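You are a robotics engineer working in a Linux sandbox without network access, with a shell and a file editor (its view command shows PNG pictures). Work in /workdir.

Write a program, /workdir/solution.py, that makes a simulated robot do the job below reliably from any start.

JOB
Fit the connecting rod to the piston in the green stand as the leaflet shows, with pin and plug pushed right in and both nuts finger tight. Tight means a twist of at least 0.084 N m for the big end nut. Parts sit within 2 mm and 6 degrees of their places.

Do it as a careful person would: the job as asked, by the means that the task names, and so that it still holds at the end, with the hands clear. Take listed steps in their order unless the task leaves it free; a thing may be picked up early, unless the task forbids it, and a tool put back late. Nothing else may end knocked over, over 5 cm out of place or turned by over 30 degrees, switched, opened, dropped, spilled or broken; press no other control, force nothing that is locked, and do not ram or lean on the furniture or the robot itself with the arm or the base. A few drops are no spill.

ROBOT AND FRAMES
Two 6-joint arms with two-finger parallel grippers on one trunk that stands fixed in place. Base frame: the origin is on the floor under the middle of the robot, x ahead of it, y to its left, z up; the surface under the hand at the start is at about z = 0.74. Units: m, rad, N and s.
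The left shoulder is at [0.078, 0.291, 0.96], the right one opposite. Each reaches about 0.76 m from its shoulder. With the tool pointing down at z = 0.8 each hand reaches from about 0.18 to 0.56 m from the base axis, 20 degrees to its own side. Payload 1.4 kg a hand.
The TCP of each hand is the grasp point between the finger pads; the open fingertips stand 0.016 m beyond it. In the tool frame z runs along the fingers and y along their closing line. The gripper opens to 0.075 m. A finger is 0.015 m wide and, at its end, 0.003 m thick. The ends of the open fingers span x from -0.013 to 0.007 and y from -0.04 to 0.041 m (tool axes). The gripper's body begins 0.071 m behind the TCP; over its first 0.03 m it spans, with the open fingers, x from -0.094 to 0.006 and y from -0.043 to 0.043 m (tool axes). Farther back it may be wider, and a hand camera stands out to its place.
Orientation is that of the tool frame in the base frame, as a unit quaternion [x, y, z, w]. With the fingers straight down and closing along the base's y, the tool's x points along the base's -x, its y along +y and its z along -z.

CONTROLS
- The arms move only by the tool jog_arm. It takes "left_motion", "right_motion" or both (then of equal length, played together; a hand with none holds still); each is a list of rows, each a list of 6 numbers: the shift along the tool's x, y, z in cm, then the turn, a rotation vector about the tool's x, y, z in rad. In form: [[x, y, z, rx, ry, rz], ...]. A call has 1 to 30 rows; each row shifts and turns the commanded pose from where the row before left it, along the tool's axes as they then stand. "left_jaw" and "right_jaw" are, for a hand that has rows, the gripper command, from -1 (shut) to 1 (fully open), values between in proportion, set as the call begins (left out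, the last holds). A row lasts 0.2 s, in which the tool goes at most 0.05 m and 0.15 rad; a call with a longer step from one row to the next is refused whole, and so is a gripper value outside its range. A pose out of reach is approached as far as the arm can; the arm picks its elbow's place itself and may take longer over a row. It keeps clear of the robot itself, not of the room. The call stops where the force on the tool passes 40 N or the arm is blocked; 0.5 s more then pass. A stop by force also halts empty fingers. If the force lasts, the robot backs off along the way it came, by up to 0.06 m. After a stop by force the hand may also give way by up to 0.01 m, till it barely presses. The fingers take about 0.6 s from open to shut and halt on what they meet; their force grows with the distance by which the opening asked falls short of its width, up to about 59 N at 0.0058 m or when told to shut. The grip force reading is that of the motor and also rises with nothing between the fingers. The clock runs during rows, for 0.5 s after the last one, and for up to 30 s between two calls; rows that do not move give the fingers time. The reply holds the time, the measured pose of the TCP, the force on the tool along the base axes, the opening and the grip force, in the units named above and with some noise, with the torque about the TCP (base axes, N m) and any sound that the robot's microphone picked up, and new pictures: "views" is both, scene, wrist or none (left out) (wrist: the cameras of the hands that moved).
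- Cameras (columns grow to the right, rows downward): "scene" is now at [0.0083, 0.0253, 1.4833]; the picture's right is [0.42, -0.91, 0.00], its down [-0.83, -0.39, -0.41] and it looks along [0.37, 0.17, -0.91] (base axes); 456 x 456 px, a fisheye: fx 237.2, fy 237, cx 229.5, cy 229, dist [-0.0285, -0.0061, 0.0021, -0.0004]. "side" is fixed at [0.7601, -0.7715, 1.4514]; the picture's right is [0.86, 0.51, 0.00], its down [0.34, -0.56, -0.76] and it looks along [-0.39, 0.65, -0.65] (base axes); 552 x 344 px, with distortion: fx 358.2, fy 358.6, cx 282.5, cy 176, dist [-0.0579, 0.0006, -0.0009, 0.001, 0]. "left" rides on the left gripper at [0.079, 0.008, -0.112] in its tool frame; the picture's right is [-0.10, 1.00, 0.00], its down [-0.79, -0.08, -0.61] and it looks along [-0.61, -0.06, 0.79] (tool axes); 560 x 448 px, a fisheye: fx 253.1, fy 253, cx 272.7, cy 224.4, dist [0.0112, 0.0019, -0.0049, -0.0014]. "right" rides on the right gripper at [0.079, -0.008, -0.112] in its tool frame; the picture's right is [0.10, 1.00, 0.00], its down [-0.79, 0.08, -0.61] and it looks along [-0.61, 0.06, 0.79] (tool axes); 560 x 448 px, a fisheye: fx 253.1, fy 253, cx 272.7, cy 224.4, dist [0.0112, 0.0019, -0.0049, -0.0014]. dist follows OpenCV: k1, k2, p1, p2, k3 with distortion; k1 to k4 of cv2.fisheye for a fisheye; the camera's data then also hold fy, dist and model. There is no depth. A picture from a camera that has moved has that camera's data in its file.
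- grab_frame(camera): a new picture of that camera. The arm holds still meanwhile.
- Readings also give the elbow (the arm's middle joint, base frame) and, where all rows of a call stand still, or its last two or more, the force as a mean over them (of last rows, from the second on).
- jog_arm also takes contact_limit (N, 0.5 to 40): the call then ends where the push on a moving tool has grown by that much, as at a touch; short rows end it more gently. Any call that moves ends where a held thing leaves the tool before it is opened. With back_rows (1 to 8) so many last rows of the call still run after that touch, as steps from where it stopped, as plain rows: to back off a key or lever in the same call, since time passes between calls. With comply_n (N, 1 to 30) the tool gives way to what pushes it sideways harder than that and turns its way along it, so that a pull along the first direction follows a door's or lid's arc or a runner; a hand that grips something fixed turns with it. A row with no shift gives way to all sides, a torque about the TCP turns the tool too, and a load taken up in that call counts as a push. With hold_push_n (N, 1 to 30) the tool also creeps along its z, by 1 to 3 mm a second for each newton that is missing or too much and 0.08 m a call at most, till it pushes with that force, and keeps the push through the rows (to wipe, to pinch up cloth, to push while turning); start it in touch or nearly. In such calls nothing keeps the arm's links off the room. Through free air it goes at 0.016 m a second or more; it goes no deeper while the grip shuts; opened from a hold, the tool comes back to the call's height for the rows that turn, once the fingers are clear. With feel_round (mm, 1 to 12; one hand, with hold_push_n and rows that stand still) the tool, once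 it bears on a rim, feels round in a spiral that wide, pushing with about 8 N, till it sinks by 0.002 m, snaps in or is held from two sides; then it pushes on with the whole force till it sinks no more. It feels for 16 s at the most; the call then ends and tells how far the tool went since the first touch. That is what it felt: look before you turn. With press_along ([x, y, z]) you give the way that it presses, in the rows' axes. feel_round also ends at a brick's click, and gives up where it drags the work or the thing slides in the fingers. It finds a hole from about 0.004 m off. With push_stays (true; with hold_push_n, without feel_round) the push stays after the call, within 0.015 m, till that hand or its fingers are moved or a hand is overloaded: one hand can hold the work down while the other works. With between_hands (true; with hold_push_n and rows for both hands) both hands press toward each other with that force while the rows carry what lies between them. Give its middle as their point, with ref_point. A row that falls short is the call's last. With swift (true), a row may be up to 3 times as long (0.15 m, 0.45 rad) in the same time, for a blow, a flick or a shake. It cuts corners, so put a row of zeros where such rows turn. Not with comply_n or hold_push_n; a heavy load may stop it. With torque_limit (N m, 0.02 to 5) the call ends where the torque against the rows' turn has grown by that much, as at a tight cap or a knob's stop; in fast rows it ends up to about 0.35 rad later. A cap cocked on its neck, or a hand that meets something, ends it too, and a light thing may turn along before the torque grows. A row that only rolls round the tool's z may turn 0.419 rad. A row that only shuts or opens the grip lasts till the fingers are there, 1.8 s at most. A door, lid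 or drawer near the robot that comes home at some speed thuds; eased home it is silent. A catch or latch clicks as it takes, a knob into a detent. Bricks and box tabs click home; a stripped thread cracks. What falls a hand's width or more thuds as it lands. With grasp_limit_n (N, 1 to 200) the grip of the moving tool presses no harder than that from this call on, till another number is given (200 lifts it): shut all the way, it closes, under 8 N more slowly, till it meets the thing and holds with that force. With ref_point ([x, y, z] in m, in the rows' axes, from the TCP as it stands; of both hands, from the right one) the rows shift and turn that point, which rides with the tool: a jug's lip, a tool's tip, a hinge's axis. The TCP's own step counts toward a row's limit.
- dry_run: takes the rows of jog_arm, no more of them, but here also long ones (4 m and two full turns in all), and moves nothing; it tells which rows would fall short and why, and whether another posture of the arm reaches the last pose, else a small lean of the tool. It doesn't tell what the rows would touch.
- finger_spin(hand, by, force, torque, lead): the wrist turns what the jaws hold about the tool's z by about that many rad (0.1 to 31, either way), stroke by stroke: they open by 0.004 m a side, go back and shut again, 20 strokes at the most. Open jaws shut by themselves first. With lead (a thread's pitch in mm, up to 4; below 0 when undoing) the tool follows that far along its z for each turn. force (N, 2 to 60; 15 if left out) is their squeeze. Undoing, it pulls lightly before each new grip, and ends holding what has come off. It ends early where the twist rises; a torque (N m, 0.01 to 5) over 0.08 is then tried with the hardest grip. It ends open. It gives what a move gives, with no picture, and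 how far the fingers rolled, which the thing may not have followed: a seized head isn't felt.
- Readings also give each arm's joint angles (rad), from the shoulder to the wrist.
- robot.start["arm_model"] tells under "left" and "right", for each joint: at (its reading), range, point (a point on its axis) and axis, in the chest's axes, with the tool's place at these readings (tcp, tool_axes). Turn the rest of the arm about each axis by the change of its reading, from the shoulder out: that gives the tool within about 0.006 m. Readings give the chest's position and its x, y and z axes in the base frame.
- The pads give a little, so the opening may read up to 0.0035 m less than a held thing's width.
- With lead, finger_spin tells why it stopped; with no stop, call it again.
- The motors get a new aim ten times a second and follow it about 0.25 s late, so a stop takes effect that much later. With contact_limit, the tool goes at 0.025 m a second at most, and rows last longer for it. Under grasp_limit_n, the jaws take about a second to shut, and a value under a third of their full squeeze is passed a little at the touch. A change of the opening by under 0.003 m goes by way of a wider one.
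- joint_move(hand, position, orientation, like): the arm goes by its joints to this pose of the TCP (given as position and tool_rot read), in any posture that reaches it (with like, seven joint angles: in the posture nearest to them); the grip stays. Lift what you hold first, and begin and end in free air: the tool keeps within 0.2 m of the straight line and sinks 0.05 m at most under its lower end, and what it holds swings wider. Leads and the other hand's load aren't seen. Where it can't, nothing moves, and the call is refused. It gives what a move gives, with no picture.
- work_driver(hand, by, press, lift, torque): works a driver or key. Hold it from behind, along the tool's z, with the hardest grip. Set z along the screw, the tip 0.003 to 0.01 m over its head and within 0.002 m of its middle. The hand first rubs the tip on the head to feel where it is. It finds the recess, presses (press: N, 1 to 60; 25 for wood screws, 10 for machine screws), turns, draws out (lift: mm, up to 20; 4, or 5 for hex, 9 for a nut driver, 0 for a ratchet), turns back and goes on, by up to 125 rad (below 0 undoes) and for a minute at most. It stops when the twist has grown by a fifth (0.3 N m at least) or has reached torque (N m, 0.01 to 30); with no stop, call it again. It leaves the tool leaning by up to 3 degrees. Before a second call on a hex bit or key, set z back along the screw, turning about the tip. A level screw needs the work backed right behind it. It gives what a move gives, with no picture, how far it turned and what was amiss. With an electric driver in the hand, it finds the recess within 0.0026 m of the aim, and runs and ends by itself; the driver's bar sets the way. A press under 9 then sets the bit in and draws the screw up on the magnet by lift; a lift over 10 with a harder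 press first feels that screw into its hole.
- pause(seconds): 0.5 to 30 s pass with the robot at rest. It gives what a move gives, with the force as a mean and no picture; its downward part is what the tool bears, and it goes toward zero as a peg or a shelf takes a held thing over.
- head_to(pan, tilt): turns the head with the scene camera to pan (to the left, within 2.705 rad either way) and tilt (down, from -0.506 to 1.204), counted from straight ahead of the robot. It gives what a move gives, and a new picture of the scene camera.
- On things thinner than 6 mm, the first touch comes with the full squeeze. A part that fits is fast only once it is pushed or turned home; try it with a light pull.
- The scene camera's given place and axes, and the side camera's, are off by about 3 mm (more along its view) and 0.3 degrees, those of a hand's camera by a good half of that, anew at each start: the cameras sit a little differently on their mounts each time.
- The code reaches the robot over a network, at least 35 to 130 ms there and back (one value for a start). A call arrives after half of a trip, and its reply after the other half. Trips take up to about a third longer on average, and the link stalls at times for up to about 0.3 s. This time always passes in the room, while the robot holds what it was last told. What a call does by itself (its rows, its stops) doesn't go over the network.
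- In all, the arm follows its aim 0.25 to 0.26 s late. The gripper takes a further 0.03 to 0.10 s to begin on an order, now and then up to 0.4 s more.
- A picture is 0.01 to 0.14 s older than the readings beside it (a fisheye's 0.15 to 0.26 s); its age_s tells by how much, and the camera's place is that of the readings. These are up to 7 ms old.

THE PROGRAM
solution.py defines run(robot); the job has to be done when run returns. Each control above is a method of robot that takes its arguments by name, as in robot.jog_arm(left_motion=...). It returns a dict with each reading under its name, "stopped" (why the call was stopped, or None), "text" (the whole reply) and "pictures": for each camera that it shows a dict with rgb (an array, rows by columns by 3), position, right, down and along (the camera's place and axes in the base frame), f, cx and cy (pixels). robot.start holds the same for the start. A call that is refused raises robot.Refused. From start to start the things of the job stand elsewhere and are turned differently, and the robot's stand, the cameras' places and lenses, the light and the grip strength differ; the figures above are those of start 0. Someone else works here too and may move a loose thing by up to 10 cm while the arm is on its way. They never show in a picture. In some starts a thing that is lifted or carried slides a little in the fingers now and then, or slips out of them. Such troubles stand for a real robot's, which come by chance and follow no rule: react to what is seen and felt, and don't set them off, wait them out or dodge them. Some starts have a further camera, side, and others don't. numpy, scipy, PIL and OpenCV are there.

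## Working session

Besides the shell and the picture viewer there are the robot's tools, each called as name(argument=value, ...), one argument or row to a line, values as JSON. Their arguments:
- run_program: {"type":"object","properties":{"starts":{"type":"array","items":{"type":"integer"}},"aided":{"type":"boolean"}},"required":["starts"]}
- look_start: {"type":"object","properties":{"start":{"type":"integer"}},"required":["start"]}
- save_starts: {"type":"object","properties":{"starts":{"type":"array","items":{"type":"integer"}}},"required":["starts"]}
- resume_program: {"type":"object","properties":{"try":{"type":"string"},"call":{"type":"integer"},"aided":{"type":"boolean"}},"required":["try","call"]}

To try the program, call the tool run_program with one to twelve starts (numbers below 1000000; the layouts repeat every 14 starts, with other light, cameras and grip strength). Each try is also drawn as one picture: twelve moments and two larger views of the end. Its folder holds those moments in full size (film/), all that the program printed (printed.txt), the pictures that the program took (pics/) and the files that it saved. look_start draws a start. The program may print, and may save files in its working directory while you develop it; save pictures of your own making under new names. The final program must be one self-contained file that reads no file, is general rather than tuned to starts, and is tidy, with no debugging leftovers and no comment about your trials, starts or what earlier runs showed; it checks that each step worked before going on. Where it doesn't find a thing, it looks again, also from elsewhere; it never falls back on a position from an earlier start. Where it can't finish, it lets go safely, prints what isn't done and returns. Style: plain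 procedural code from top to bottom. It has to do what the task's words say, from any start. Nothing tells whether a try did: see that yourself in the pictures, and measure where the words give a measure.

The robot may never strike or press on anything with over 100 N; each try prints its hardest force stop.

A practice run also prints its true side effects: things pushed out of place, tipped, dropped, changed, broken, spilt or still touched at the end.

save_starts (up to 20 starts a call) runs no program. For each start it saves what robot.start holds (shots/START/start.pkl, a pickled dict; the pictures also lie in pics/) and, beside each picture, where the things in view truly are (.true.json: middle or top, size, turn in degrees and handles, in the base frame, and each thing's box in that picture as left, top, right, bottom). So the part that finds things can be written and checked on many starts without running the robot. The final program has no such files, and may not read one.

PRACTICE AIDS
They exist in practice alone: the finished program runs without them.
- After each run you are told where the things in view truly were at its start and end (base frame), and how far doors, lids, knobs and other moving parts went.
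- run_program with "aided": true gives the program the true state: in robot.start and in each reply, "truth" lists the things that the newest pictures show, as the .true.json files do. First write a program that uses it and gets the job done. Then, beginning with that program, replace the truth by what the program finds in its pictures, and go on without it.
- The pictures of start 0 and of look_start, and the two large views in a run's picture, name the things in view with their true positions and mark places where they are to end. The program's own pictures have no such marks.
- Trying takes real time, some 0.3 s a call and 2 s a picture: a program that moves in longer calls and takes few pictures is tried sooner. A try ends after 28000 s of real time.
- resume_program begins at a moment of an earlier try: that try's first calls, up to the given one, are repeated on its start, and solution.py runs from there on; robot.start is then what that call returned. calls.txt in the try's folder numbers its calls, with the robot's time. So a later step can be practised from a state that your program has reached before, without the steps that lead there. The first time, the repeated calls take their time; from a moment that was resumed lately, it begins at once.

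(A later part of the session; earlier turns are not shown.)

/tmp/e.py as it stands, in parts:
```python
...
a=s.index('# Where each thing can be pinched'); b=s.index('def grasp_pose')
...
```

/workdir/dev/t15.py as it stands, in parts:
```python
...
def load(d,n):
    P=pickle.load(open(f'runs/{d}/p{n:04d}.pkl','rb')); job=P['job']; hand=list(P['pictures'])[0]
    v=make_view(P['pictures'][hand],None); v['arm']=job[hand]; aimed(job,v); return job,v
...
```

```bash
cd /workdir && cat src/90_fit.py; cat dev/practice.py dev/last.sh dev/build.sh dev/x4.py dev/x5.py dev/ed.py
```

```text
# ---------------------------------------------------------------- fitting the parts

def misfit(job, name, point=np.zeros(3)):
    """How far a point of a part is from its place, in mm along the stand's axes."""
    return (apply(inv(seat(job, name)) @ where(job, name), point) - point) / MM


def sight_work(job, arm, name):
    """Take a picture at the stand, and learn from it where the hand and the seat of a part are."""
    view, wandering = look(job, arm), slot(arm["hand"]).start + np.arange(6)
    job["cov"][wandering, wandering] += (0.6 * PLAY) ** 2
    for other in ["stand"] + dict(pin=["piston"], plug=["piston"], shell=["rod"]).get(name, []):
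        sight(job, view, other)
    return view


def way_in(job, name):
    return job["at"]["stand"][:3, :3] @ (EX if name in ("pin", "plug") else -EZ)


def to_go(job, name, point=np.zeros(3)):
    """How many mm a point of a part has still to go along its way in."""
    return (apply(seat(job, name), point) - apply(where(job, name), point)) @ way_in(job, name) / MM


def before_seat(job, name, mm):
    return pose(p=-mm * MM * way_in(job, name)) @ seat(job, name)


def offer(job, arm, mm):
    """Bring the held part to so many mm before its seat, checking it against the stand in pictures on the way."""
    name = arm["holds"]
    travel(job, arm, seat(job, name) @ STANDOFF[kind(name)] @ inv(arm["grip"]), exact=True)
    if not sight_held(job, sight_work(job, arm, name), spread(1.5, [2, 5, 2])):
        return False
    follow(job, arm, line(tool_at(arm), before_seat(job, name, mm) @ inv(arm["grip"]), 4))
    sight_held(job, sight_work(job, arm, name), spread(0.5, 1))
    log('near', misfit(job, name), between(seat(job, name), where(job, name))[3:] / DEG, lag(arm))
    return True


def press(job, arm, point, step, force, sway=0.0):
    """Move a point of the tool by a step while pushing with a force, and sway it sideways by so many N."""
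    n = 14 if sway else 4 + int(norm(step) / 0.003)
    share = np.minimum(np.arange(1, n + 1) / (n - 3), 1)[:, None]
    way, side = unit(force), job["at"]["stand"][:3, 1]
    sways = np.array([[*side, 0, 0, 0], [*np.cross(way, side) * 1.4, 0, 0, 0], [0, 0, 0, *EZ * 0.2 * abs(way[2])]])
    loads = np.r_[force, 0, 0, 0] * np.minimum(np.arange(1, n + 1) / 2, 1)[:, None]
    loads[1:-1] += sway * np.sin(np.arange(n - 2)[:, None] * np.pi / 3 + [0, 1.6, 0.8]) @ sways
    bear(job, arm, pose(p=share * step) @ tool_at(arm), point, loads)


def work_in(job, arm, point, goal, way, efforts):
    """Push a point of the tool along a way to a goal, with the next effort (force, sway) each time it sticks.

    Returns the mm that it lacks."""
    def lacking():
        return (goal - apply(tool_at(arm), point)) @ way / MM

    for force, sway in efforts:
        left = np.inf
        while 0.3 < lacking() < left - 1.5:
            left = lacking()
            aside = goal - apply(tool_at(arm), point) - left * MM * way
            press(job, arm, point, 0.7 * aside + min(left + 1, 2 if sway else 6) * MM * way, force * way, sway)
            log('  work', force, sway, (apply(tool_at(arm), point) - goal) @ job["at"]["stand"][:3, :3] * 1e3)
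    return lacking()


def work_part(job, arm, point, mm, efforts):
    """Push the held part in till a point of it is so many mm before its seat; returns the mm that it lacks."""
    name = arm["holds"]
    return work_in(job, arm, apply(arm["grip"], point), apply(before_seat(job, name, mm), point), way_in(job, name), efforts)


def enter(job, arm, point, entry, inside, efforts):
    """Start a point of the held part through a narrow entry and on till it is inside, both in mm before its seat.

    Where it lands on an edge, it is drawn back and tried a little to the side."""
    name = arm["holds"]
    way, side = way_in(job, name), job["at"]["stand"][:3, 1]
    for a, b in ((0, 0), (2, 0), (-2, 0), (0, 2), (0, -2), (3.5, 0), (-3.5, 0)):
        tip = apply(arm["grip"], point)
        target = apply(before_seat(job, name, entry), point) + (a * np.cross(way, side) + b * side) * MM
        if way[2] < -0.5:
            arc_down = unit(point_rates(arm, tip)[:3, 1])
            trim(job, arm, tip, target - 3.5 * MM * arc_down, arc_down, 3.5)
            lower(job, arm, tip, to_go(job, name, point) - entry + 5)
        else:
            all(trim(job, arm, tip, target + mm * MM * way, way, 1.5, across) for mm, across in ((-2.5, 1.5), (-0.5, 1), (2, 1.3)))
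        log('enter', a, b, misfit(job, name, point))
        if work_in(job, arm, tip, target + (entry - inside) * MM * way, way, efforts) < 1:
            return True
        follow(job, arm, line(tool_at(arm), before_seat(job, name, entry + 6) @ inv(arm["grip"]), 3))
        if not sight_held(job, sight_work(job, arm, name), spread(1, [1, 4, 1])):
            break
    return False


def withdraw(job, arm, x, z, **options):
    """Move the hand by so many mm along the stand's x and z."""
    T = tool_at(arm)
    follow(job, arm, line(T, pose(p=job["at"]["stand"][:3, :3] @ [x * MM, 0, z * MM]) @ T, 6), **options)


def poke(job, arm, goal, way, start, efforts):
    """Push with the shut fingertips along a way to a goal, from so many mm before it. Returns the mm that it lacks."""
    corner = np.array([6.5 if way[2] < -0.5 else -6.5, 0, 15.5]) * MM
    R = job["at"]["stand"][:3, :3] @ tool_axes(0, 52 * DEG)
    set_gap(job, arm, 0)
    follow(job, arm, line(tool_at(arm), pose(R, goal - (start + 6) * MM * way - R @ corner), 4))
    trim(job, arm, corner, goal - (start + 2) * MM * way, way, 3, 1.5)
    return work_in(job, arm, corner, goal, way, efforts)


def insert(job, arm):
    """Bring the held part into its seat, or as far as the fingers can follow. False if it does not go in."""
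    name, origin = arm["holds"], np.zeros(3)
    lightly, firmly = [(0.5, 0), (2, 1)], [(1, 0), (4, 1), (6, 1.5), (7, 2)]
    if name == "rod":
        return (offer(job, arm, 33) and enter(job, arm, origin, 26, 19, lightly)
                and enter(job, arm, EZ * 90 * MM, 15, 2, firmly))
    if name == "pin":
        return (offer(job, arm, 52) and enter(job, arm, EX * 20.5 * MM, 47.7, 42, lightly)
                and work_part(job, arm, -EX * 10 * MM, 23.5, firmly[:3]) < 12)
    if name == "plug":
        return (offer(job, arm, 24) and enter(job, arm, EX * 10 * MM, 19.7, 9, lightly)
                and work_part(job, arm, origin, 3, [(1, 0), (3, 0.7)]) < 6)
    if name == "shell":
        return offer(job, arm, 20) and enter(job, arm, origin, 11, 8, [(0.3, 0), (1, 0.7)])
    if name == "cap":
        return (offer(job, arm, 47) and enter(job, arm, origin, 40, 34, lightly)
                and work_part(job, arm, origin, 2, firmly) < 3)
    return offer(job, arm, 22) and enter(job, arm, origin, 16, 9.5, lightly)


def copper_in_mouth(job, view):
    """Whether the plug's head shows in the piston's mouth."""
    ring = rot(EX * np.arange(12)[:, None] * np.pi / 6) @ EY * MM
    pixels = project(view, apply(job["at"]["piston"] @ shift(FACE_X - 2, 0, BORE_Z), [6 * ring, 12 * ring]))
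    colours = np.log(lookup(view["image"], pixels) + 6)
    head, around = np.median(colours[..., 0] - colours[..., 2], axis=1)
    log('  copper', head - around)
    return head - around > 0.5


def at_seat(job, arm, name, mm=0.0):
    """Look whether a part that was let go is at its seat, or about so many mm before it, and note how it sits."""
    T = before_seat(job, name, mm)
    slack = spread([4, 0.5, 0.5], 1.5, both(T[:3, :3])) if name in ("pin", "plug") else spread([1, 1, 4], [4, 3, 3])
    believe(job, name, T, slack + spread(0, [0, 0, 25]) * (kind(name) == "nut"))
    view = sight_work(job, arm, name)
    seen = sight(job, view, name, 0.3 if name in ("pin", "plug") else 0.55)
    log('at_seat', name, seen, misfit(job, name), between(seat(job, name), where(job, name))[3:] / DEG, truth(job, name))
    return copper_in_mouth(job, view) if name == "plug" else seen


def is_home(job, name):
    off = between(seat(job, name), job["at"][name])
    return norm(off[:3]) < 1.7 * MM and norm(off[3:5] if kind(name) == "nut" else off[3:]) < 5 * DEG


def push_pin(job, arm):
    """Push the pin in till its end is inside the piston; the plug takes it the rest of the way."""
    mouth, way = apply(seat(job, "pin"), EX * (FACE_X + 1) * MM), way_in(job, "pin")
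    lacking = poke(job, arm, mouth, way, to_go(job, "pin") - 4, [(0.5, 0), (3, 0), (6, 1), (9, 2)])
    withdraw(job, arm, -35, 10)
    return lacking < 3


def push_plug(job, arm):
    """Push the plug in till it stops, and look from the side whether it is flush."""
    head, way = apply(seat(job, "plug"), -EX * 10 * MM), way_in(job, "plug")
    for force in (8, 11, 14):
        log('poked', poke(job, arm, head + 3 * MM * way, way, 10, [(1, 0), (force / 2, 0), (force, 0.7)]))
        withdraw(job, arm, -35, 0)
        T = tool_at(arm)
        aside = rot(EZ * np.sign(bearing(head, arm["base"]) - bearing(way)) * 50 * DEG) @ way - 0.3 * EZ
        travel(job, arm, viewpoint(job, arm, head - 5 * MM * way, aside, 0.19, "plug", 0.015)[0], gap=75)
        if at_seat(job, arm, "plug") and is_home(job, "plug"):
            return True
        travel(job, arm, T, exact=True)
    return False


# ---------------------------------------------------------------- turning the nuts

def stroke_plan(job, name):
    """An arm, and tool poses in the seat's frame that take it clockwise round a nut by one or two of its flats."""
    for span, lean in itertools.product((120, 60), (50, 56, 62, 68)):
        plans = [(arm, pose(rot(EZ * DEG * np.arange(first, first - span - 1, -7.5)[:, None])) @ grasp_pose((5, 0, 11), lean))
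                 for arm in ready_arms(job) for first in range(span - 100, 101, 5)]
        spare = [joints_for(arm, seat(job, name) @ shift(z=15) @ sweep)[1].min() for arm, sweep in plans]
        if max(spare) > 0.08:
            log('strokes', span, lean, max(spare))
            return plans[np.argmax(spare)]
    raise Unfinished("no hand can turn the " + name)


def stroke(job, arm, sweep, feel):
    """Grip the nut and turn it. To feel is to stop on the way: true if the fingers then ride over its corners."""
    gaps = []
    for poses in np.split(sweep[1:], [-6, -3] if feel else []):
        follow(job, arm, poses, gap=0, wait=0 if gaps else 3, down=1.0)
        gaps.append(arm["gap"])
    log('  stroke', np.array(gaps), between(sweep[-1], tool_at(arm)) * 1e3)
    return np.ptp(gaps) > 0.6


def tighten(job, name):
    """Turn a nut down its stud, stroke by stroke, till it sits on the cap and the fingers' grip turns it no more."""
    arm, strokes = stroke_plan(job, name)
    half, lead, stuck = len(strokes) // 2, np.zeros(3), 0
    travel(job, use(job, arm), seat(job, name) @ shift(z=22) @ strokes[half], gap=28, exact=True)
    sight_work(job, arm, name)
    follow(job, arm, line(tool_at(arm), seat(job, name) @ strokes[half], 4) + list(seat(job, name) @ strokes[half::-1]))
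    for n in range(1000 // len(strokes)):
        if (n % 4 == 0 or stuck > 1) and not at_seat(job, arm, name, to_go(job, name)):
            job["at"][name] = seat(job, name)
        if stuck > 1 and is_home(job, name) or stuck > 5:
            break
        sweep = seat(job, name) @ strokes
        trim(job, arm, TIP, apply(sweep[0], TIP), sweep[0][:3, 1], 4, 3)
        stuck = (stuck + 1) * stroke(job, arm, sweep, to_go(job, name) < 2)
        follow(job, arm, pose(p=np.linspace(0, lead, len(sweep) - 1)) @ sweep[-2::-1], gap=28, wait=2)
        lead = np.clip(lead + 0.7 * (apply(sweep[0], TIP) - apply(tool_at(arm), TIP)), -8 * MM, 8 * MM)
        log('  back', between(sweep[0], tool_at(arm)) * 1e3, lead * 1e3)
    follow(job, arm, seat(job, name) @ pose(p=np.linspace(0, 25 * MM * EZ, half)) @ strokes[:half])
    return stuck > 1 and is_home(job, name)


# ---------------------------------------------------------------- the job

def lose(job, name):
    """Note that a thing has fallen; it is first looked for below where it was."""
    job["fallen"].append(name)
    believe(job, name, pose(p=[*job["at"][name][:2, 3], BENCH]) @ RESTS[kind(name)][0][0], on_bench(5, 15))


def put_back(job, arm):
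    """Lay the held thing down where it was picked up."""
    T = job["at"][arm["holds"]] @ inv(arm["grip"])
    travel(job, arm, shift(z=25) @ T, exact=True)
    put_down(job, arm, T)


def place(job, name):
    """Fetch a part, set it into the work and let go. Returns the arm if the part is then seen there."""
    try:
        arm = holder(job, name) or pick(job, name)
        checkpoint(job, name)
        if not insert(job, arm):
            follow(job, arm, line(tool_at(arm), seat(job, name) @ STANDOFF[kind(name)] @ inv(arm["grip"]), 5))
            return put_back(job, arm)
    except Slipped as trouble:
        print(trouble)
        arm = holder(job, name)
    near = norm(misfit(job, name)) < 80
    release(job, arm)
    if near:
        withdraw(job, arm, *dict(rod=(-40, 0), pin=(-22, 0), plug=(-15, 0), nut=(-5, 22)).get(kind(name), (-30, 15)))
        if name == "rod":
            set_gap(job, arm, 75)
        if at_seat(job, arm, name, dict(pin=21, plug=5, nut=7.5).get(kind(name), 0)):
            return arm
    return lose(job, name)


def fit_part(job, name):
    """Fit a part and check that it is home, trying again where it is not."""
    for _ in range(5):
        arm = place(job, name)
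        if arm is None:
            continue
        checkpoint(job, name + 'in')
        if kind(name) == "nut":
            home = tighten(job, name)
        else:
            home = push_pin(job, arm) if name == "pin" else push_plug(job, arm) if name == "plug" else is_home(job, name)
        if home:
            job["fitted"].append(name)
            believe(job, name, seat(job, name), spread([0.5, 0.5, 0.2], 0.3))
            checkpoint(job, name + 'done')
            return
        if name not in ("rod", "shell", "cap"):
            break
        grasp(job, name, dict(arm=arm, like=shift(), tool=inv(arm["grip"]), width=FITTING_GRASP[name][1]))
    raise Unfinished("the %s would not go home" % name)


def run(robot):
    job = make_job(robot)
    try:
        for hand in HANDS:
            anchor(job, job[hand], job[hand]["read"])
        find_stand(job)
        find_leaflet(job)
        survey(job, loose(job))
        for hand in HANDS:
            calibrate(job, use(job, job[hand]))
        checkpoint(job, 'cal')
        for name in SEAT:
            fit_part(job, name)
    except (Unfinished, robot.Refused) as trouble:
        print("Stopped: %s. Not fitted: %s." % (trouble, ", ".join(name for name in SEAT if name not in job["fitted"])))
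    for hand in HANDS:
        park(job, job[hand])
import pickle, time, os, copy
np.set_printoptions(precision=1, suppress=True, linewidth=200)
DEV = dict(n=0, t0=time.time(), truth={}, clock=0)
def log(*a):
    with open('log.txt', 'a') as f: print('[%d %.0fs %.0fs]' % (DEV['n'], DEV['clock'], time.time() - DEV['t0']), *a, file=f)
def state(job): return copy.deepcopy({k: v for k, v in job.items() if k != 'robot'})
class Spy:
    def __init__(s, robot): s.r = robot; s.start = robot.start; s.Refused = robot.Refused
    def __getattr__(s, name):
        def call(**kw):
            r = getattr(s.r, name)(**kw); DEV['n'] += 1
            if 'clock' in r: DEV['clock'] = r['clock']; DEV['last'] = r
            if 'clock' in r and 'job' in DEV: trace(DEV['job'], name, kw, r)
            if r.get('truth'): DEV['truth'] = r['truth']
            if r.get('pictures') and 'job' in DEV:
                pickle.dump(dict(pictures=r['pictures'], truth=r.get('truth'), job=state(DEV['job'])), open('p%04d.pkl' % DEV['n'], 'wb'))
            extra = [l for l in r['text'].split('\n') if not l.startswith(('left_', 'right_', 'clock', 'chest', 'head pan', 'left joints allow', 'right joints allow', 'stops so far')) and l] if name != 'grab_frame' and name != 'head_to' else []
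            if r['stopped'] or extra: log('NOTE', name, r['stopped'], ' | '.join(extra)[:300])
            return r
        return call
_make_job = make_job
def make_job(robot):
    DEV['job'] = _make_job(Spy(robot)); return DEV['job']
def checkpoint(job, name):
    pickle.dump(dict(state(job), n=DEV['n']), open('ck_%d.pkl' % DEV['n'], 'wb')); log('CHECKPOINT', name)
_search = search
def search(view, solid, guess, cov, masks):
    r = _search(view, solid, guess, cov, masks)
    log('  fit', [k for k in MESH if MESH[k] is solid], '%.2f' % r[2], between(guess, r[0]) * 1e3)
    return r
_trim = trim
def trim(job, arm, point, target, *a, **k):
    n = DEV['n']; r = _trim(job, arm, point, target, *a, **k); log('  trim', r, DEV['n'] - n, (apply(tool_at(arm), point) - target) * 1e3); return r
def restore(robot, path):
    job = make_job(robot) if 'arm_model' in robot.start and len(robot.start.get('pictures', ())) > 2 else dict(robot=Spy(robot))
    job.update(pickle.load(open('/workdir/runs/' + path, 'rb'))); DEV['job'] = job; DEV['n'] = job.pop('n', 0)
    for h in HANDS: job[h].setdefault('friction', np.zeros((2, 6)))
    job.setdefault('fallen', [])
    for h, s in (('left', [-1, 1, 1, 1, -1, -1]), ('right', [1] * 6)):
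        if 'sense' not in job[h]: job[h].update(sense=np.array(s), zeros=[np.array([0, 0, -.24, .24, -s[4] * np.pi / 2, 0])] * 5)
    return job
def lag(arm): return 'lag %s' % (arm['lag'] * 1e3)


def truth(job, word):
    word = dict(rod='conn', pin='gud').get(word, word.split()[0])
    return [(t['centre'], t['yaw'], t['tilt']) for t in DEV['truth'] if word in t['name']]
def force(arm):
    r = DEV['last']; return np.array(r.get(arm['hand'] + '_mean force', r[arm['hand'] + '_ft_force']))
import traceback
def guarded(f):
    def run(robot):
        try: f(robot)
        except Exception: log(traceback.format_exc())
    return run
def trace(job, name, kw, r):
    h = DEV['hand'] = next((k.split('_')[0] for k in kw if k.endswith('_motion')), DEV.get('hand', 'left'))
    if 'stand' not in job.get('at', ()): return
    arm = job[h]; m = motor_angles(dict(arm, zeros=list(arm['zeros'])), r); e = ideal_joints(arm, arm['command'])[0] - m; q = m - windup(arm, m, e)[0]; T = inv(job['at']['stand']) @ tool_at(arm, q)
    f = lambda v, p='%.0f': ' '.join(p % x for x in v)
    with open('trace.txt', 'a') as o:
        print(DEV['n'], name[0] + str(len(kw.get(h + '_motion', ''))), h[0], 'tip', f(apply(T, TIP) * 1e3, '%.1f'), '| dq', f((q - arm['q']) * 1e3), '| e', f(e * 1e3),
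              '| g %.1f %.0f' % (r[h + '_finger_gap'] * 1e3, r[h + '_finger_force']), '| F', f(r.get(h + '_mean force', r[h + '_ft_force'])), file=o)
#!/bin/bash
cd /workdir; date +%H:%M; n=$(ls runs | tail -1 | cut -c1-3)
for d in runs/${n}_*; do echo == $d; [ "$1" == t ] && sort -s -n -k1,1 <(cat $d/trace.txt) <(sed 's/^\[//' $d/log.txt) || grep -v "${1:-survey}" $d/log.txt; done
#!/bin/bash
cd /workdir; cat src/*.py "$@" > solution.py; python3 -c "import ast;ast.parse(open('solution.py').read())" && wc -l solution.py
@guarded
def run(robot):
    job = restore(robot, '024_start0/ck_233.pkl'); arm = job['right']
    head, way = apply(seat(job, "plug"), -EX * 10 * MM), way_in(job, "plug")
    corner = np.array([-6.5, 0, 15.5]) * MM
    R = job["at"]["stand"][:3, :3] @ tool_axes(0, 61 * DEG)
    set_gap(job, arm, 0)
    follow(job, arm, line(tool_at(arm), pose(R, head - 16 * MM * way - R @ corner), 4))
    trim(job, arm, corner, head - 12 * MM * way, way, 3, 1.5)
    work_in(job, arm, corner, head + 3 * MM * way, way, [(1, 0)])
    for f in (4, 8, 12, 16, 20, 25, 30, 35):
        press(job, arm, corner, way * MM, f * unit(way - 0.4 * EZ)); F = force(arm)
        look(job, arm)
        log(f, F, (apply(tool_at(arm), corner) - head) * 1e3, truth(job, 'plug'), truth(job, 'pin'), truth(job, 'engine'))
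    withdraw(job, arm, -35, 0); look(job, arm); log(truth(job, 'plug'), truth(job, 'pin'), truth(job, 'engine'))
run = guarded(run)
def sub(f,a,b):
    f='/workdir/'+f; s=open(f).read(); assert s.count(a)==1,(f,a,s.count(a)); open(f,'w').write(s.replace(a,b))
def redef(f,name,text):
    """replace a top-level function"""
    import re
    f='/workdir/'+f; s=open(f).read(); m=re.search(r'^def %s\(.*?(?=^\S|\Z)'%name,s,re.S|re.M); assert m,name
    open(f,'w').write(s[:m.start()]+(text.strip('\n')+'\n\n\n' if text.strip() else '')+s[m.end():])
```

```bash
cd /workdir && ls runs/002_start0/pics runs/004_start0/pics runs/003_start0/pics runs/001_start0/pics | head -120; ls v pics | head -80; cat shots/0/pics/*scene*.true.json | head -c 5000
```

```text
runs/002_start0/pics:
000_left.json
000_left.png
000_right.json
000_right.png
000_scene.json
000_scene.png
000_side.json
000_side.png
001_scene.json
001_scene.png
006_right.json
006_right.png
009_right.json
009_right.png
011_right.json
011_right.png
013_right.json
013_right.png
015_right.json
015_right.png
018_right.json
018_right.png
020_right.json
020_right.png
022_right.json
022_right.png
024_right.json
024_right.png
026_right.json
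026_right.png
030_left.json
030_left.png
032_left.json
032_left.png
034_left.json
034_left.png
037_left.json
037_left.png
039_left.json
039_left.png
041_left.json
041_left.png
044_left.json
044_left.png

runs/003_start0/pics:
000_left.json
000_left.png
000_right.json
000_right.png
000_scene.json
000_scene.png
000_side.json
000_side.png

runs/004_start0/pics:
000_left.json
000_left.png
000_right.json
000_right.png
000_scene.json
000_scene.png
000_side.json
000_side.png
002_scene.json
002_scene.png
005_left.json
005_left.png
006_right.json
006_right.png
010_left.json
010_left.png
011_right.json
011_right.png
014_left.json
014_left.png
018_left.json
018_left.png
021_left.json
021_left.png
025_left.json
025_left.png
029_left.json
029_left.png
032_left.json
032_left.png
036_left.json
036_left.png
040_left.json
040_left.png
043_left.json
043_left.png
047_left.json
047_left.png
pics:

v:
a.png
b.png
c.png
s0.png
scenes.png
{"time_s": 0.0, "things": [{"name": "connecting rod", "centre": [0.432, 0.104, 0.749], "size": [0.066, 0.019, 0.158], "yaw": -76.0, "tilt": 90, "foot_top_z": [0.74, 0.759], "box": [247, 189, 267, 230]}, {"name": "gudgeon pin", "centre": [0.45, -0.119, 0.758], "size": [0.016, 0.016, 0.041], "yaw": -76.0, "tilt": 90, "foot_top_z": [0.75, 0.766], "box": [315, 221, 319, 234]}, {"name": "pin plug", "centre": [0.462, -0.163, 0.758], "size": [0.016, 0.016, 0.02], "yaw": -76.0, "tilt": 90, "foot_top_z": [0.749, 0.766]}, {"name": "bearing shell", "centre": [0.437, -0.025, 0.75], "size": [0.04, 0.025, 0.02], "yaw": 27.0, "tilt": 0, "foot_top_z": [0.74, 0.76], "box": [288, 215, 297, 225]}, {"name": "rod cap", "centre": [0.402, 0.307, 0.752], "size": [0.066, 0.019, 0.024], "yaw": -13.0, "tilt": 0, "foot_top_z": [0.74, 0.764], "box": [195, 186, 210, 201]}, {"name": "big end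 nut", "centre": [0.645, -0.196, 0.746], "size": [0.013, 0.015, 0.013], "yaw": 20.0, "tilt": 0, "foot_top_z": [0.74, 0.753]}, {"name": "big end nut", "centre": [0.617, -0.313, 0.746], "size": [0.013, 0.015, 0.013], "yaw": 2.0, "tilt": 0, "foot_top_z": [0.74, 0.753]}, {"name": "engine piston", "centre": [0.57, 0.0, 0.781], "size": [0.06, 0.06, 0.054], "yaw": -90.0, "tilt": 0, "foot_top_z": [0.754, 0.808], "box": [289, 175, 309, 196]}, {"name": "pin block", "centre": [0.462, -0.167, 0.747], "size": [0.146, 0.056, 0.014], "yaw": -76.0, "tilt": 0, "foot_top_z": [0.74, 0.754], "box": [310, 221, 346, 243]}]}ls: cannot access 'runs/001_start0/pics': No such file or directory
```

```bash
cd /workdir && python3 -c "
import cv2,glob,numpy as np
fs=sorted(glob.glob('runs/002_start0/pics/0[0-4][0-9]_[rl]*.png'))[2:]
ims=[cv2.putText(cv2.resize(cv2.imread(f),None,fx=.5,fy=.5),f[-14:],(5,20),0,.6,(0,0,255),2) for f in fs]
while len(ims)%5: ims.append(ims[0]*0)
cv2.imwrite('v/a.png',np.vstack([np.hstack(ims[i:i+5]) for i in range(0,len(ims),5)]))
"
```

```text
(no output)
```

View /workdir/v/a.png

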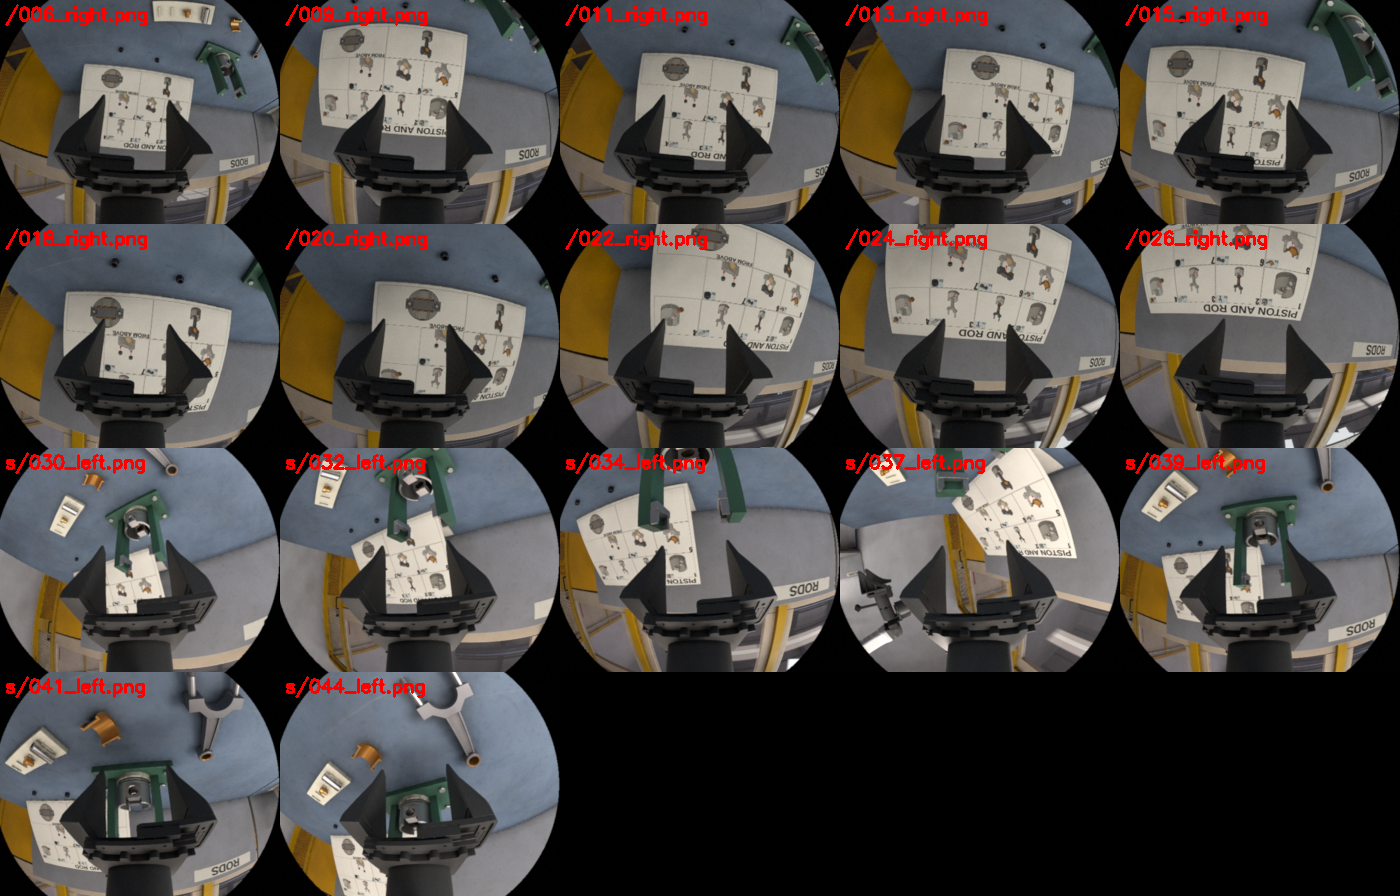

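```bash
cd /workdir && python3 -c "
import cv2,glob,numpy as np
def c(f,x,y,r,s=480):
    im=cv2.imread('runs/002_start0/pics/'+f+'.png'); im=cv2.copyMakeBorder(im,100,100,100,100,0)
    return cv2.resize(im[y+100-r:y+100+r,x+100-r:x+100+r][::-1,::-1],(s,s),interpolation=cv2.INTER_CUBIC)
a=np.hstack([c('009_right',145,80,35),c('020_right',280,150,40),c('018_right',210,175,40)])
b=np.hstack([c('022_right',458,80,45),c('022_right',222,182,40),c('009_right',293,88,40)])
cv2.imwrite('v/a.png',np.vstack([a,b]))
"
```

```text
(no output)
```

View /workdir/v/a.png

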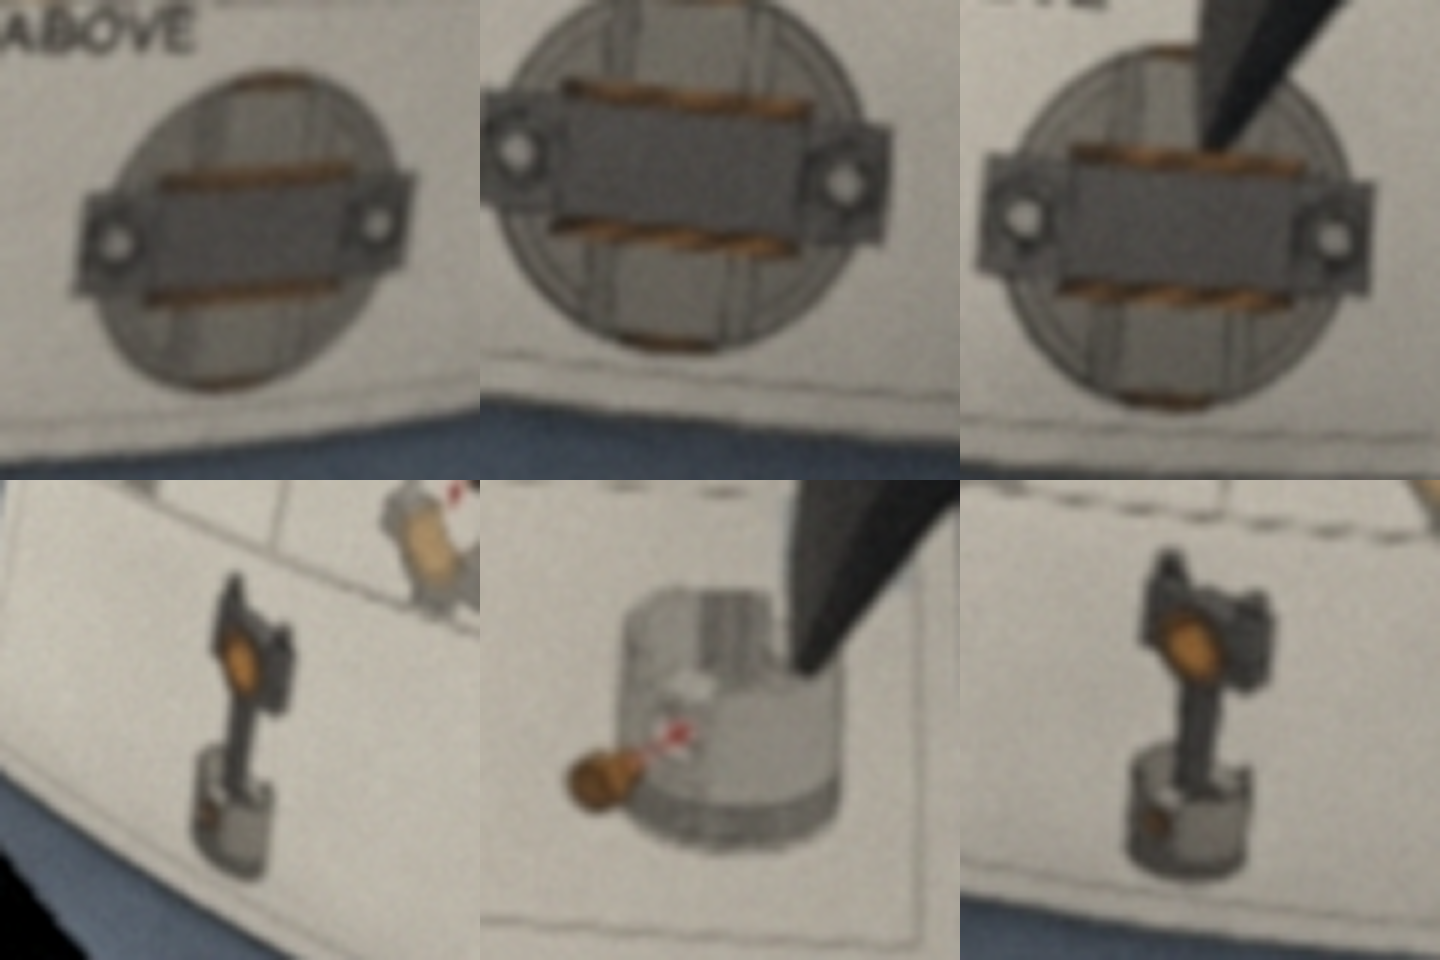

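```bash
cd /workdir && python3 -c "
import pickle,glob
last=None
for f in sorted(glob.glob('runs/024_start0/p0*.pkl')):
    t=pickle.load(open(f,'rb'))['truth']
    if not t: continue
    s=[(x['name'][:6],x['centre'],x['yaw'],x['tilt']) for x in t if x['name'] in ('gudgeon pin','pin plug','engine piston','connecting rod')]
    if f[-8:]>'0225': print(f[-8:],s)
"; grep -v "fit \[\|survey" runs/024_start0/log.txt | sed -n '/CHECKPOINT plugdone/,/CHECKPOINT nut 1in/p' | cut -c1-170
```

```text
0233.pkl [('connec', [0.57, 0.0, 0.852], 90.0, 0), ('gudgeo', [0.571, 0.0, 0.786], -90.0, 90), ('pin pl', [0.548, 0.0, 0.786], -92.0, 89), ('engine', [0.57, 0.0, 0.781], -91.0, 0)]
0244.pkl [('connec', [0.57, 0.0, 0.852], 90.0, 0), ('gudgeo', [0.571, 0.0, 0.786], -90.0, 90), ('pin pl', [0.551, 0.0, 0.786], -90.0, 90), ('engine', [0.571, 0.0, 0.781], -90.0, 0)]
0246.pkl [('connec', [0.57, 0.0, 0.852], 90.0, 0), ('gudgeo', [0.571, 0.0, 0.786], -90.0, 90), ('pin pl', [0.551, 0.0, 0.786], -90.0, 90), ('engine', [0.571, 0.0, 0.781], -90.0, 0)]
0250.pkl [('connec', [0.57, 0.0, 0.852], 90.0, 0), ('gudgeo', [0.571, 0.0, 0.786], -90.0, 90), ('pin pl', [0.551, 0.0, 0.786], -90.0, 90), ('engine', [0.571, 0.0, 0.781], -90.0, 0)]
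0253.pkl [('connec', [0.57, 0.0, 0.852], 90.0, 0), ('gudgeo', [0.571, 0.0, 0.786], -90.0, 90), ('pin pl', [0.551, 0.0, 0.786], -90.0, 90), ('engine', [0.571, 0.0, 0.781], -90.0, 0)]
0260.pkl [('connec', [0.57, 0.0, 0.852], 90.0, 0), ('gudgeo', [0.571, 0.0, 0.786], -90.0, 90), ('pin pl', [0.551, 0.0, 0.786], -90.0, 90), ('engine', [0.571, 0.0, 0.781], -90.0, 0)]
0263.pkl [('connec', [0.57, 0.0, 0.852], 90.0, 0), ('gudgeo', [0.571, 0.0, 0.786], -90.0, 90), ('pin pl', [0.551, 0.0, 0.786], -90.0, 90), ('engine', [0.571, 0.0, 0.781], -90.0, 0)]
0265.pkl [('connec', [0.57, 0.0, 0.852], 90.0, 0), ('gudgeo', [0.571, 0.0, 0.786], -90.0, 90), ('pin pl', [0.551, 0.0, 0.786], -90.0, 90), ('engine', [0.571, 0.0, 0.781], -90.0, 0)]
0274.pkl [('connec', [0.57, 0.0, 0.852], 90.0, 0), ('gudgeo', [0.571, 0.0, 0.786], -90.0, 90), ('pin pl', [0.551, 0.0, 0.786], -90.0, 90), ('engine', [0.57, 0.0, 0.781], -90.0, 0)]
0276.pkl [('connec', [0.57, 0.0, 0.852], 90.0, 0), ('gudgeo', [0.571, 0.0, 0.786], -90.0, 90), ('pin pl', [0.551, 0.0, 0.786], -90.0, 90), ('engine', [0.57, 0.0, 0.781], -90.0, 0)]
0279.pkl [('connec', [0.57, 0.0, 0.852], 90.0, 0), ('gudgeo', [0.571, 0.0, 0.786], -90.0, 90), ('pin pl', [0.551, 0.0, 0.786], -90.0, 90), ('engine', [0.57, 0.0, 0.781], -90.0, 0)]
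0287.pkl [('connec', [0.57, 0.0, 0.852], 90.0, 0), ('gudgeo', [0.571, 0.0, 0.786], -90.0, 90), ('pin pl', [0.551, 0.0, 0.786], -90.0, 90), ('engine', [0.57, 0.0, 0.781], -90.0, 0)]
0290.pkl [('connec', [0.57, 0.0, 0.852], 90.0, 0), ('gudgeo', [0.571, 0.0, 0.786], -90.0, 90), ('pin pl', [0.551, 0.0, 0.786], -90.0, 90), ('engine', [0.57, 0.0, 0.781], -90.0, 0)]
0292.pkl [('connec', [0.57, 0.0, 0.852], 90.0, 0), ('gudgeo', [0.571, 0.0, 0.786], -90.0, 90), ('pin pl', [0.551, 0.0, 0.786], -90.0, 90), ('engine', [0.57, 0.0, 0.781], -90.0, 0)]
0310.pkl [('connec', [0.57, 0.0, 0.852], 91.0, 0), ('gudgeo', [0.57, 0.0, 0.786], -89.0, 90), ('pin pl', [0.55, 0.0, 0.786], -90.0, 90), ('engine', [0.57, 0.0, 0.781], -90.0, 0)]
0313.pkl [('connec', [0.57, 0.0, 0.852], 91.0, 0), ('gudgeo', [0.57, 0.0, 0.786], -89.0, 90), ('pin pl', [0.55, 0.0, 0.786], -90.0, 90), ('engine', [0.57, 0.0, 0.781], -90.0, 0)]
0315.pkl [('connec', [0.57, 0.0, 0.852], 91.0, 0), ('gudgeo', [0.57, 0.0, 0.786], -89.0, 90), ('pin pl', [0.55, 0.0, 0.786], -90.0, 90), ('engine', [0.57, 0.0, 0.781], -90.0, 0)]
0318.pkl [('connec', [0.57, 0.0, 0.852], 91.0, 0), ('gudgeo', [0.57, 0.0, 0.786], -89.0, 90), ('pin pl', [0.55, 0.0, 0.786], -90.0, 90), ('engine', [0.57, 0.0, 0.781], -90.0, 0)]
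0328.pkl [('connec', [0.57, 0.0, 0.852], 91.0, 0), ('gudgeo', [0.57, 0.0, 0.786], -89.0, 90), ('pin pl', [0.55, 0.0, 0.786], -90.0, 90), ('engine', [0.57, 0.0, 0.781], -90.0, 0)]
0331.pkl [('connec', [0.57, 0.0, 0.852], 91.0, 0), ('gudgeo', [0.57, 0.0, 0.786], -89.0, 90), ('pin pl', [0.55, 0.0, 0.786], -90.0, 90), ('engine', [0.57, 0.0, 0.781], -90.0, 0)]
0333.pkl [('connec', [0.57, 0.0, 0.852], 91.0, 0), ('gudgeo', [0.57, 0.0, 0.786], -89.0, 90), ('pin pl', [0.55, 0.0, 0.786], -90.0, 90), ('engine', [0.57, 0.0, 0.781], -90.0, 0)]
0341.pkl [('connec', [0.57, 0.0, 0.852], 91.0, 0), ('gudgeo', [0.57, 0.0, 0.786], -90.0, 90), ('pin pl', [0.55, 0.0, 0.786], -90.0, 90), ('engine', [0.57, 0.0, 0.781], -90.0, 0)]
0345.pkl [('connec', [0.57, 0.0, 0.852], 91.0, 0), ('gudgeo', [0.57, 0.0, 0.786], -90.0, 90), ('pin pl', [0.55, 0.0, 0.786], -90.0, 90), ('engine', [0.57, 0.0, 0.781], -90.0, 0)]
0347.pkl [('connec', [0.57, 0.0, 0.852], 90.0, 0), ('gudgeo', [0.57, 0.0, 0.786], -90.0, 90), ('pin pl', [0.55, 0.0, 0.786], -90.0, 90), ('engine', [0.57, 0.0, 0.781], -90.0, 0)]
0356.pkl [('connec', [0.57, 0.0, 0.852], 90.0, 0), ('gudgeo', [0.57, 0.0, 0.786], -90.0, 90), ('pin pl', [0.55, 0.0, 0.786], -90.0, 90), ('engine', [0.57, 0.0, 0.781], -90.0, 0)]
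0365.pkl [('connec', [0.57, 0.0, 0.852], 90.0, 0), ('gudgeo', [0.569, 0.0, 0.786], -90.0, 90), ('pin pl', [0.548, 0.0, 0.786], -90.0, 90), ('engine', [0.57, 0.0, 0.781], -90.0, 0)]
0374.pkl [('connec', [0.57, 0.0, 0.852], 90.0, 0), ('gudgeo', [0.569, 0.0, 0.786], -90.0, 90), ('pin pl', [0.548, 0.0, 0.786], -90.0, 90), ('engine', [0.57, 0.0, 0.781], -90.0, 0)]
0384.pkl [('connec', [0.57, 0.0, 0.852], 90.0, 0), ('gudgeo', [0.57, 0.0, 0.786], -90.0, 90), ('pin pl', [0.548, 0.0, 0.786], -90.0, 90), ('engine', [0.57, 0.0, 0.781], -90.0, 0)]
0401.pkl [('connec', [0.57, 0.0, 0.852], 89.0, 0), ('gudgeo', [0.569, 0.0, 0.786], -91.0, 90), ('pin pl', [0.548, 0.0, 0.786], -91.0, 90), ('engine', [0.57, 0.0, 0.781], -91.0, 0)]
[244 422s 216s] CHECKPOINT plugdone
[246 429s 226s] recognise shell 16 0.9540739022644397
[246 429s 226s] plan shell left 0.5 None 0.5314365551163829
[257 452s 250s]   trim True 3 [ 0.4 -0.1 -0.4]
[258 454s 253s]   shut 38.6 [-0.1  0.4  0.4]
[259 457s 257s] grasp shell left 38.6 [ 0.1  0.  -0.4  0.   0.   0. ]
[260 457s 259s] CHECKPOINT shell
[265 467s 277s] near [-0.5 -0.8 19.7] [-0.2  0.7 -0.4] lag [-1.1 -5.6 -1.3 -5.6 -4.9 -2.5]
[267 469s 281s]   trim True 2 [-0.5 -0.8  0.4]
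[268 471s 283s] enter 0 0 [-0.7 -1.   8.6]
[269 472s 286s]   work 0.3 0 [-0.8 -0.7  0.3]
[270 475s 292s]   work 1 0.7 [-0.8 -0.9  0.7]
[274 480s 302s] at_seat shell True [-0.   0.   0.4] [ 1.6 -0.1 -0.2] [([0.57, 0.0, 0.881], 90.0, 2)]
[274 480s 302s] CHECKPOINT shellin
[274 480s 302s] CHECKPOINT shelldone
[276 486s 309s] recognise cap 2 0.9074072391388416
[276 486s 309s] plan cap left 1.1 None 1.1438626227774162
[284 499s 326s]   trim True 4 [ 0.1 -0.1 -0. ]
[285 501s 329s]   shut 66.0 [-0.1 -0.5 -0.3]
[286 504s 334s] grasp cap left 66.0 [0.1 0.  0.3 0.  0.  0. ]
[287 504s 339s] CHECKPOINT cap
[292 512s 359s] near [-0.   0.6 47.3] [ 0.3 -0.   0.2] lag [  1.8 -20.8   2.3 -26.2   2.3   3. ]
[296 516s 365s]   trim True 4 [ 0.2  0.5 -0.6]
[297 518s 368s] enter 0 0 [-0.6  1.  35.3]
[298 519s 371s]   work 0.5 0 [-0.3  1.2  0.3]
[299 521s 375s]   work 1 0 [-0.5  1.5 26.5]
[300 523s 380s]   work 1 0 [-1.   1.7 20.4]
[301 525s 385s]   work 1 0 [-0.9  1.1 14.4]
[302 526s 389s]   work 1 0 [-0.9  0.7 13.5]
[303 530s 400s]   work 4 1 [-0.6  1.2  1.7]
[304 533s 410s]   work 4 1 [-0.6  0.7  1.5]
[305 537s 420s]   work 6 1.5 [-0.5  0.4  1.1]
[306 540s 429s]   work 7 2 [-0.6  0.3  1.2]
[310 545s 438s] at_seat cap True [-0.1 -0.2  0.7] [-0.1 -1.1  0.3] [([0.57, 0.0, 0.903], -89.0, 0)]
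[310 545s 438s] CHECKPOINT capin
[310 545s 438s] CHECKPOINT capdone
[313 558s 451s] recognise nut 1 16 0.6427842081183535
[313 558s 451s] plan nut 1 right 0.7 None 0.6743225024348815
[325 574s 468s]   trim True 6 [ 0.3 -0.1  0.5]
[326 575s 470s]   shut 12.200000000000001 [-0.4 -0.2 -0.5]
[327 578s 474s] grasp nut 1 right 12.200000000000001 [0.4 0.  0.5 0.  0.  0. ]
[328 578s 475s] CHECKPOINT nut 1
[333 586s 489s] near [-0.4  1.4 22.9] [ 0.2 -0.1  0. ] lag [ -0.2   1.7 -14.2   5.9   0.5  -4.8]
[334 587s 490s]   trim True 1 [-0.3 -0.6 -1.5]
[335 588s 492s] enter 0 0 [-0.4 -0.2 17.3]
[336 590s 495s]   work 0.5 0 [-0.9 -0.8  0.5]
[337 591s 498s]   work 0.5 0 [-1.3 -0.6  0.2]
[341 596s 505s] at_seat nut 1 True [ 0.1 -0.1  8.3] [-0.3  0.4 31.1] [([0.57, 0.026, 0.929], 3.0, 0), ([0.617, -0.313, 0.746], 2.0, 0)]
[341 596s 505s] CHECKPOINT nut 1in
```

```bash
cd /workdir && cat dev/pv.py dev/lib.py; ls runs/024_start0/p0[12]*.pkl | tr '\n' ' '; python3 dev/pv.py 024_start0 198 200 203 208 names=plug zoom=plug m=20 size=380 raw=1 cols=4
```

```text
# usage: pv.py dir n [n...] [names=a,b] [zoom=name] [raw=1]: overlays of beliefs
exec(open('/workdir/dev/lib.py').read())
log=print
o=dict(a.split('=') for a in sys.argv if '=' in a); A=[a for a in sys.argv[1:] if '=' not in a]
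ims=[]; size=tuple(map(int,o.get('size','600x500').split('x')))
for n in A:
    if 'start' in n: d=n; continue
    P=pickle.load(open(f'runs/{d}/p{int(n):04d}.pkl','rb')); job=P['job']
    hand=[h for h in P['pictures']][0]; pic=P['pictures'][hand]
    if hand=='scene': v=make_view(pic,stated_pose(pic))
    else:
        arm=job[hand]; v=make_view(pic,None); v['arm']=arm; aimed(job,v)
        for nm in o.get('sight','').split(','):
            if nm=='held': sight_held(job,v,spread(1.5,[2,5,2]))
            elif nm: sight(job,v,nm.replace('_',' '))
        aimed(job,v)
    names=[x.replace('_',' ') for x in o.get('names','stand').split(',')]
    box=None
    if 'zoom' in o:
        if o['zoom']=='all': box=[0,0,*v['image'].shape[1::-1]]
        else:
            z=o['zoom'].replace('_',' '); px=project(v,placed(MESH[kind(z)],where(job,z))['edge'][:,0]); m=float(o.get('m',25)); box=[*(px.min(0)-m),*(px.max(0)+m)]
    sol=[placed(MESH[kind(x)],where(job,x)) for x in names]
    if 'raw' in o: sol=[placed(MESH['nut'],shift(0,0,5000))]
    ims.append(draw(v,sol,box=box,size=size,flip=hand!='scene'))
sheet(ims,int(o.get('cols',2)))
import pickle,glob,json,os,sys,time
for f in sorted(glob.glob('/workdir/src/*.py')): exec(compile(open(f).read(),f,'exec'))
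np.set_printoptions(precision=1,suppress=True,linewidth=220)
_s=open('/workdir/dev/vt.py').read(); exec(_s[_s.index('def draw'):_s.index('def bundle')])
runs/024_start0/p0151.pkl runs/024_start0/p0155.pkl runs/024_start0/p0162.pkl runs/024_start0/p0165.pkl runs/024_start0/p0167.pkl runs/024_start0/p0188.pkl runs/024_start0/p0198.pkl runs/024_start0/p0200.pkl runs/024_start0/p0203.pkl runs/024_start0/p0208.pkl runs/024_start0/p0211.pkl runs/024_start0/p0213.pkl runs/024_start0/p0233.pkl runs/024_start0/p0244.pkl runs/024_start0/p0246.pkl runs/024_start0/p0250.pkl runs/024_start0/p0253.pkl runs/024_start0/p0260.pkl runs/024_start0/p0263.pkl runs/024_start0/p0265.pkl runs/024_start0/p0274.pkl runs/024_start0/p0276.pkl runs/024_start0/p0279.pkl runs/024_start0/p0287.pkl runs/024_start0/p0290.pkl runs/024_start0/p0292.pkl Traceback (most recent call last):
  File "/workdir/dev/pv.py", line 25, in <module>
    ims.append(draw(v,sol,box=box,size=size,flip=hand!='scene'))
               ~~~~^^^^^^^^^^^^^^^^^^^^^^^^^^^^^^^^^^^^^^^^^^^^
  File "<string>", line 9, in draw
IndexError: tuple index out of range
```

```bash
cd /workdir && python3 dev/pv.py 024_start0 200 203 208 244 names=plug zoom=plug m=12 size=380x380 raw=1 cols=4 && cp v/a.png v/b.png && python3 dev/pv.py 024_start0 200 203 208 244 names=plug zoom=plug m=12 size=380x380 cols=4 && python3 -c "
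import cv2,numpy as np
cv2.imwrite('v/a.png',np.vstack([cv2.imread('v/b.png'),cv2.imread('v/a.png')]))"
```

```text
(no output)
```

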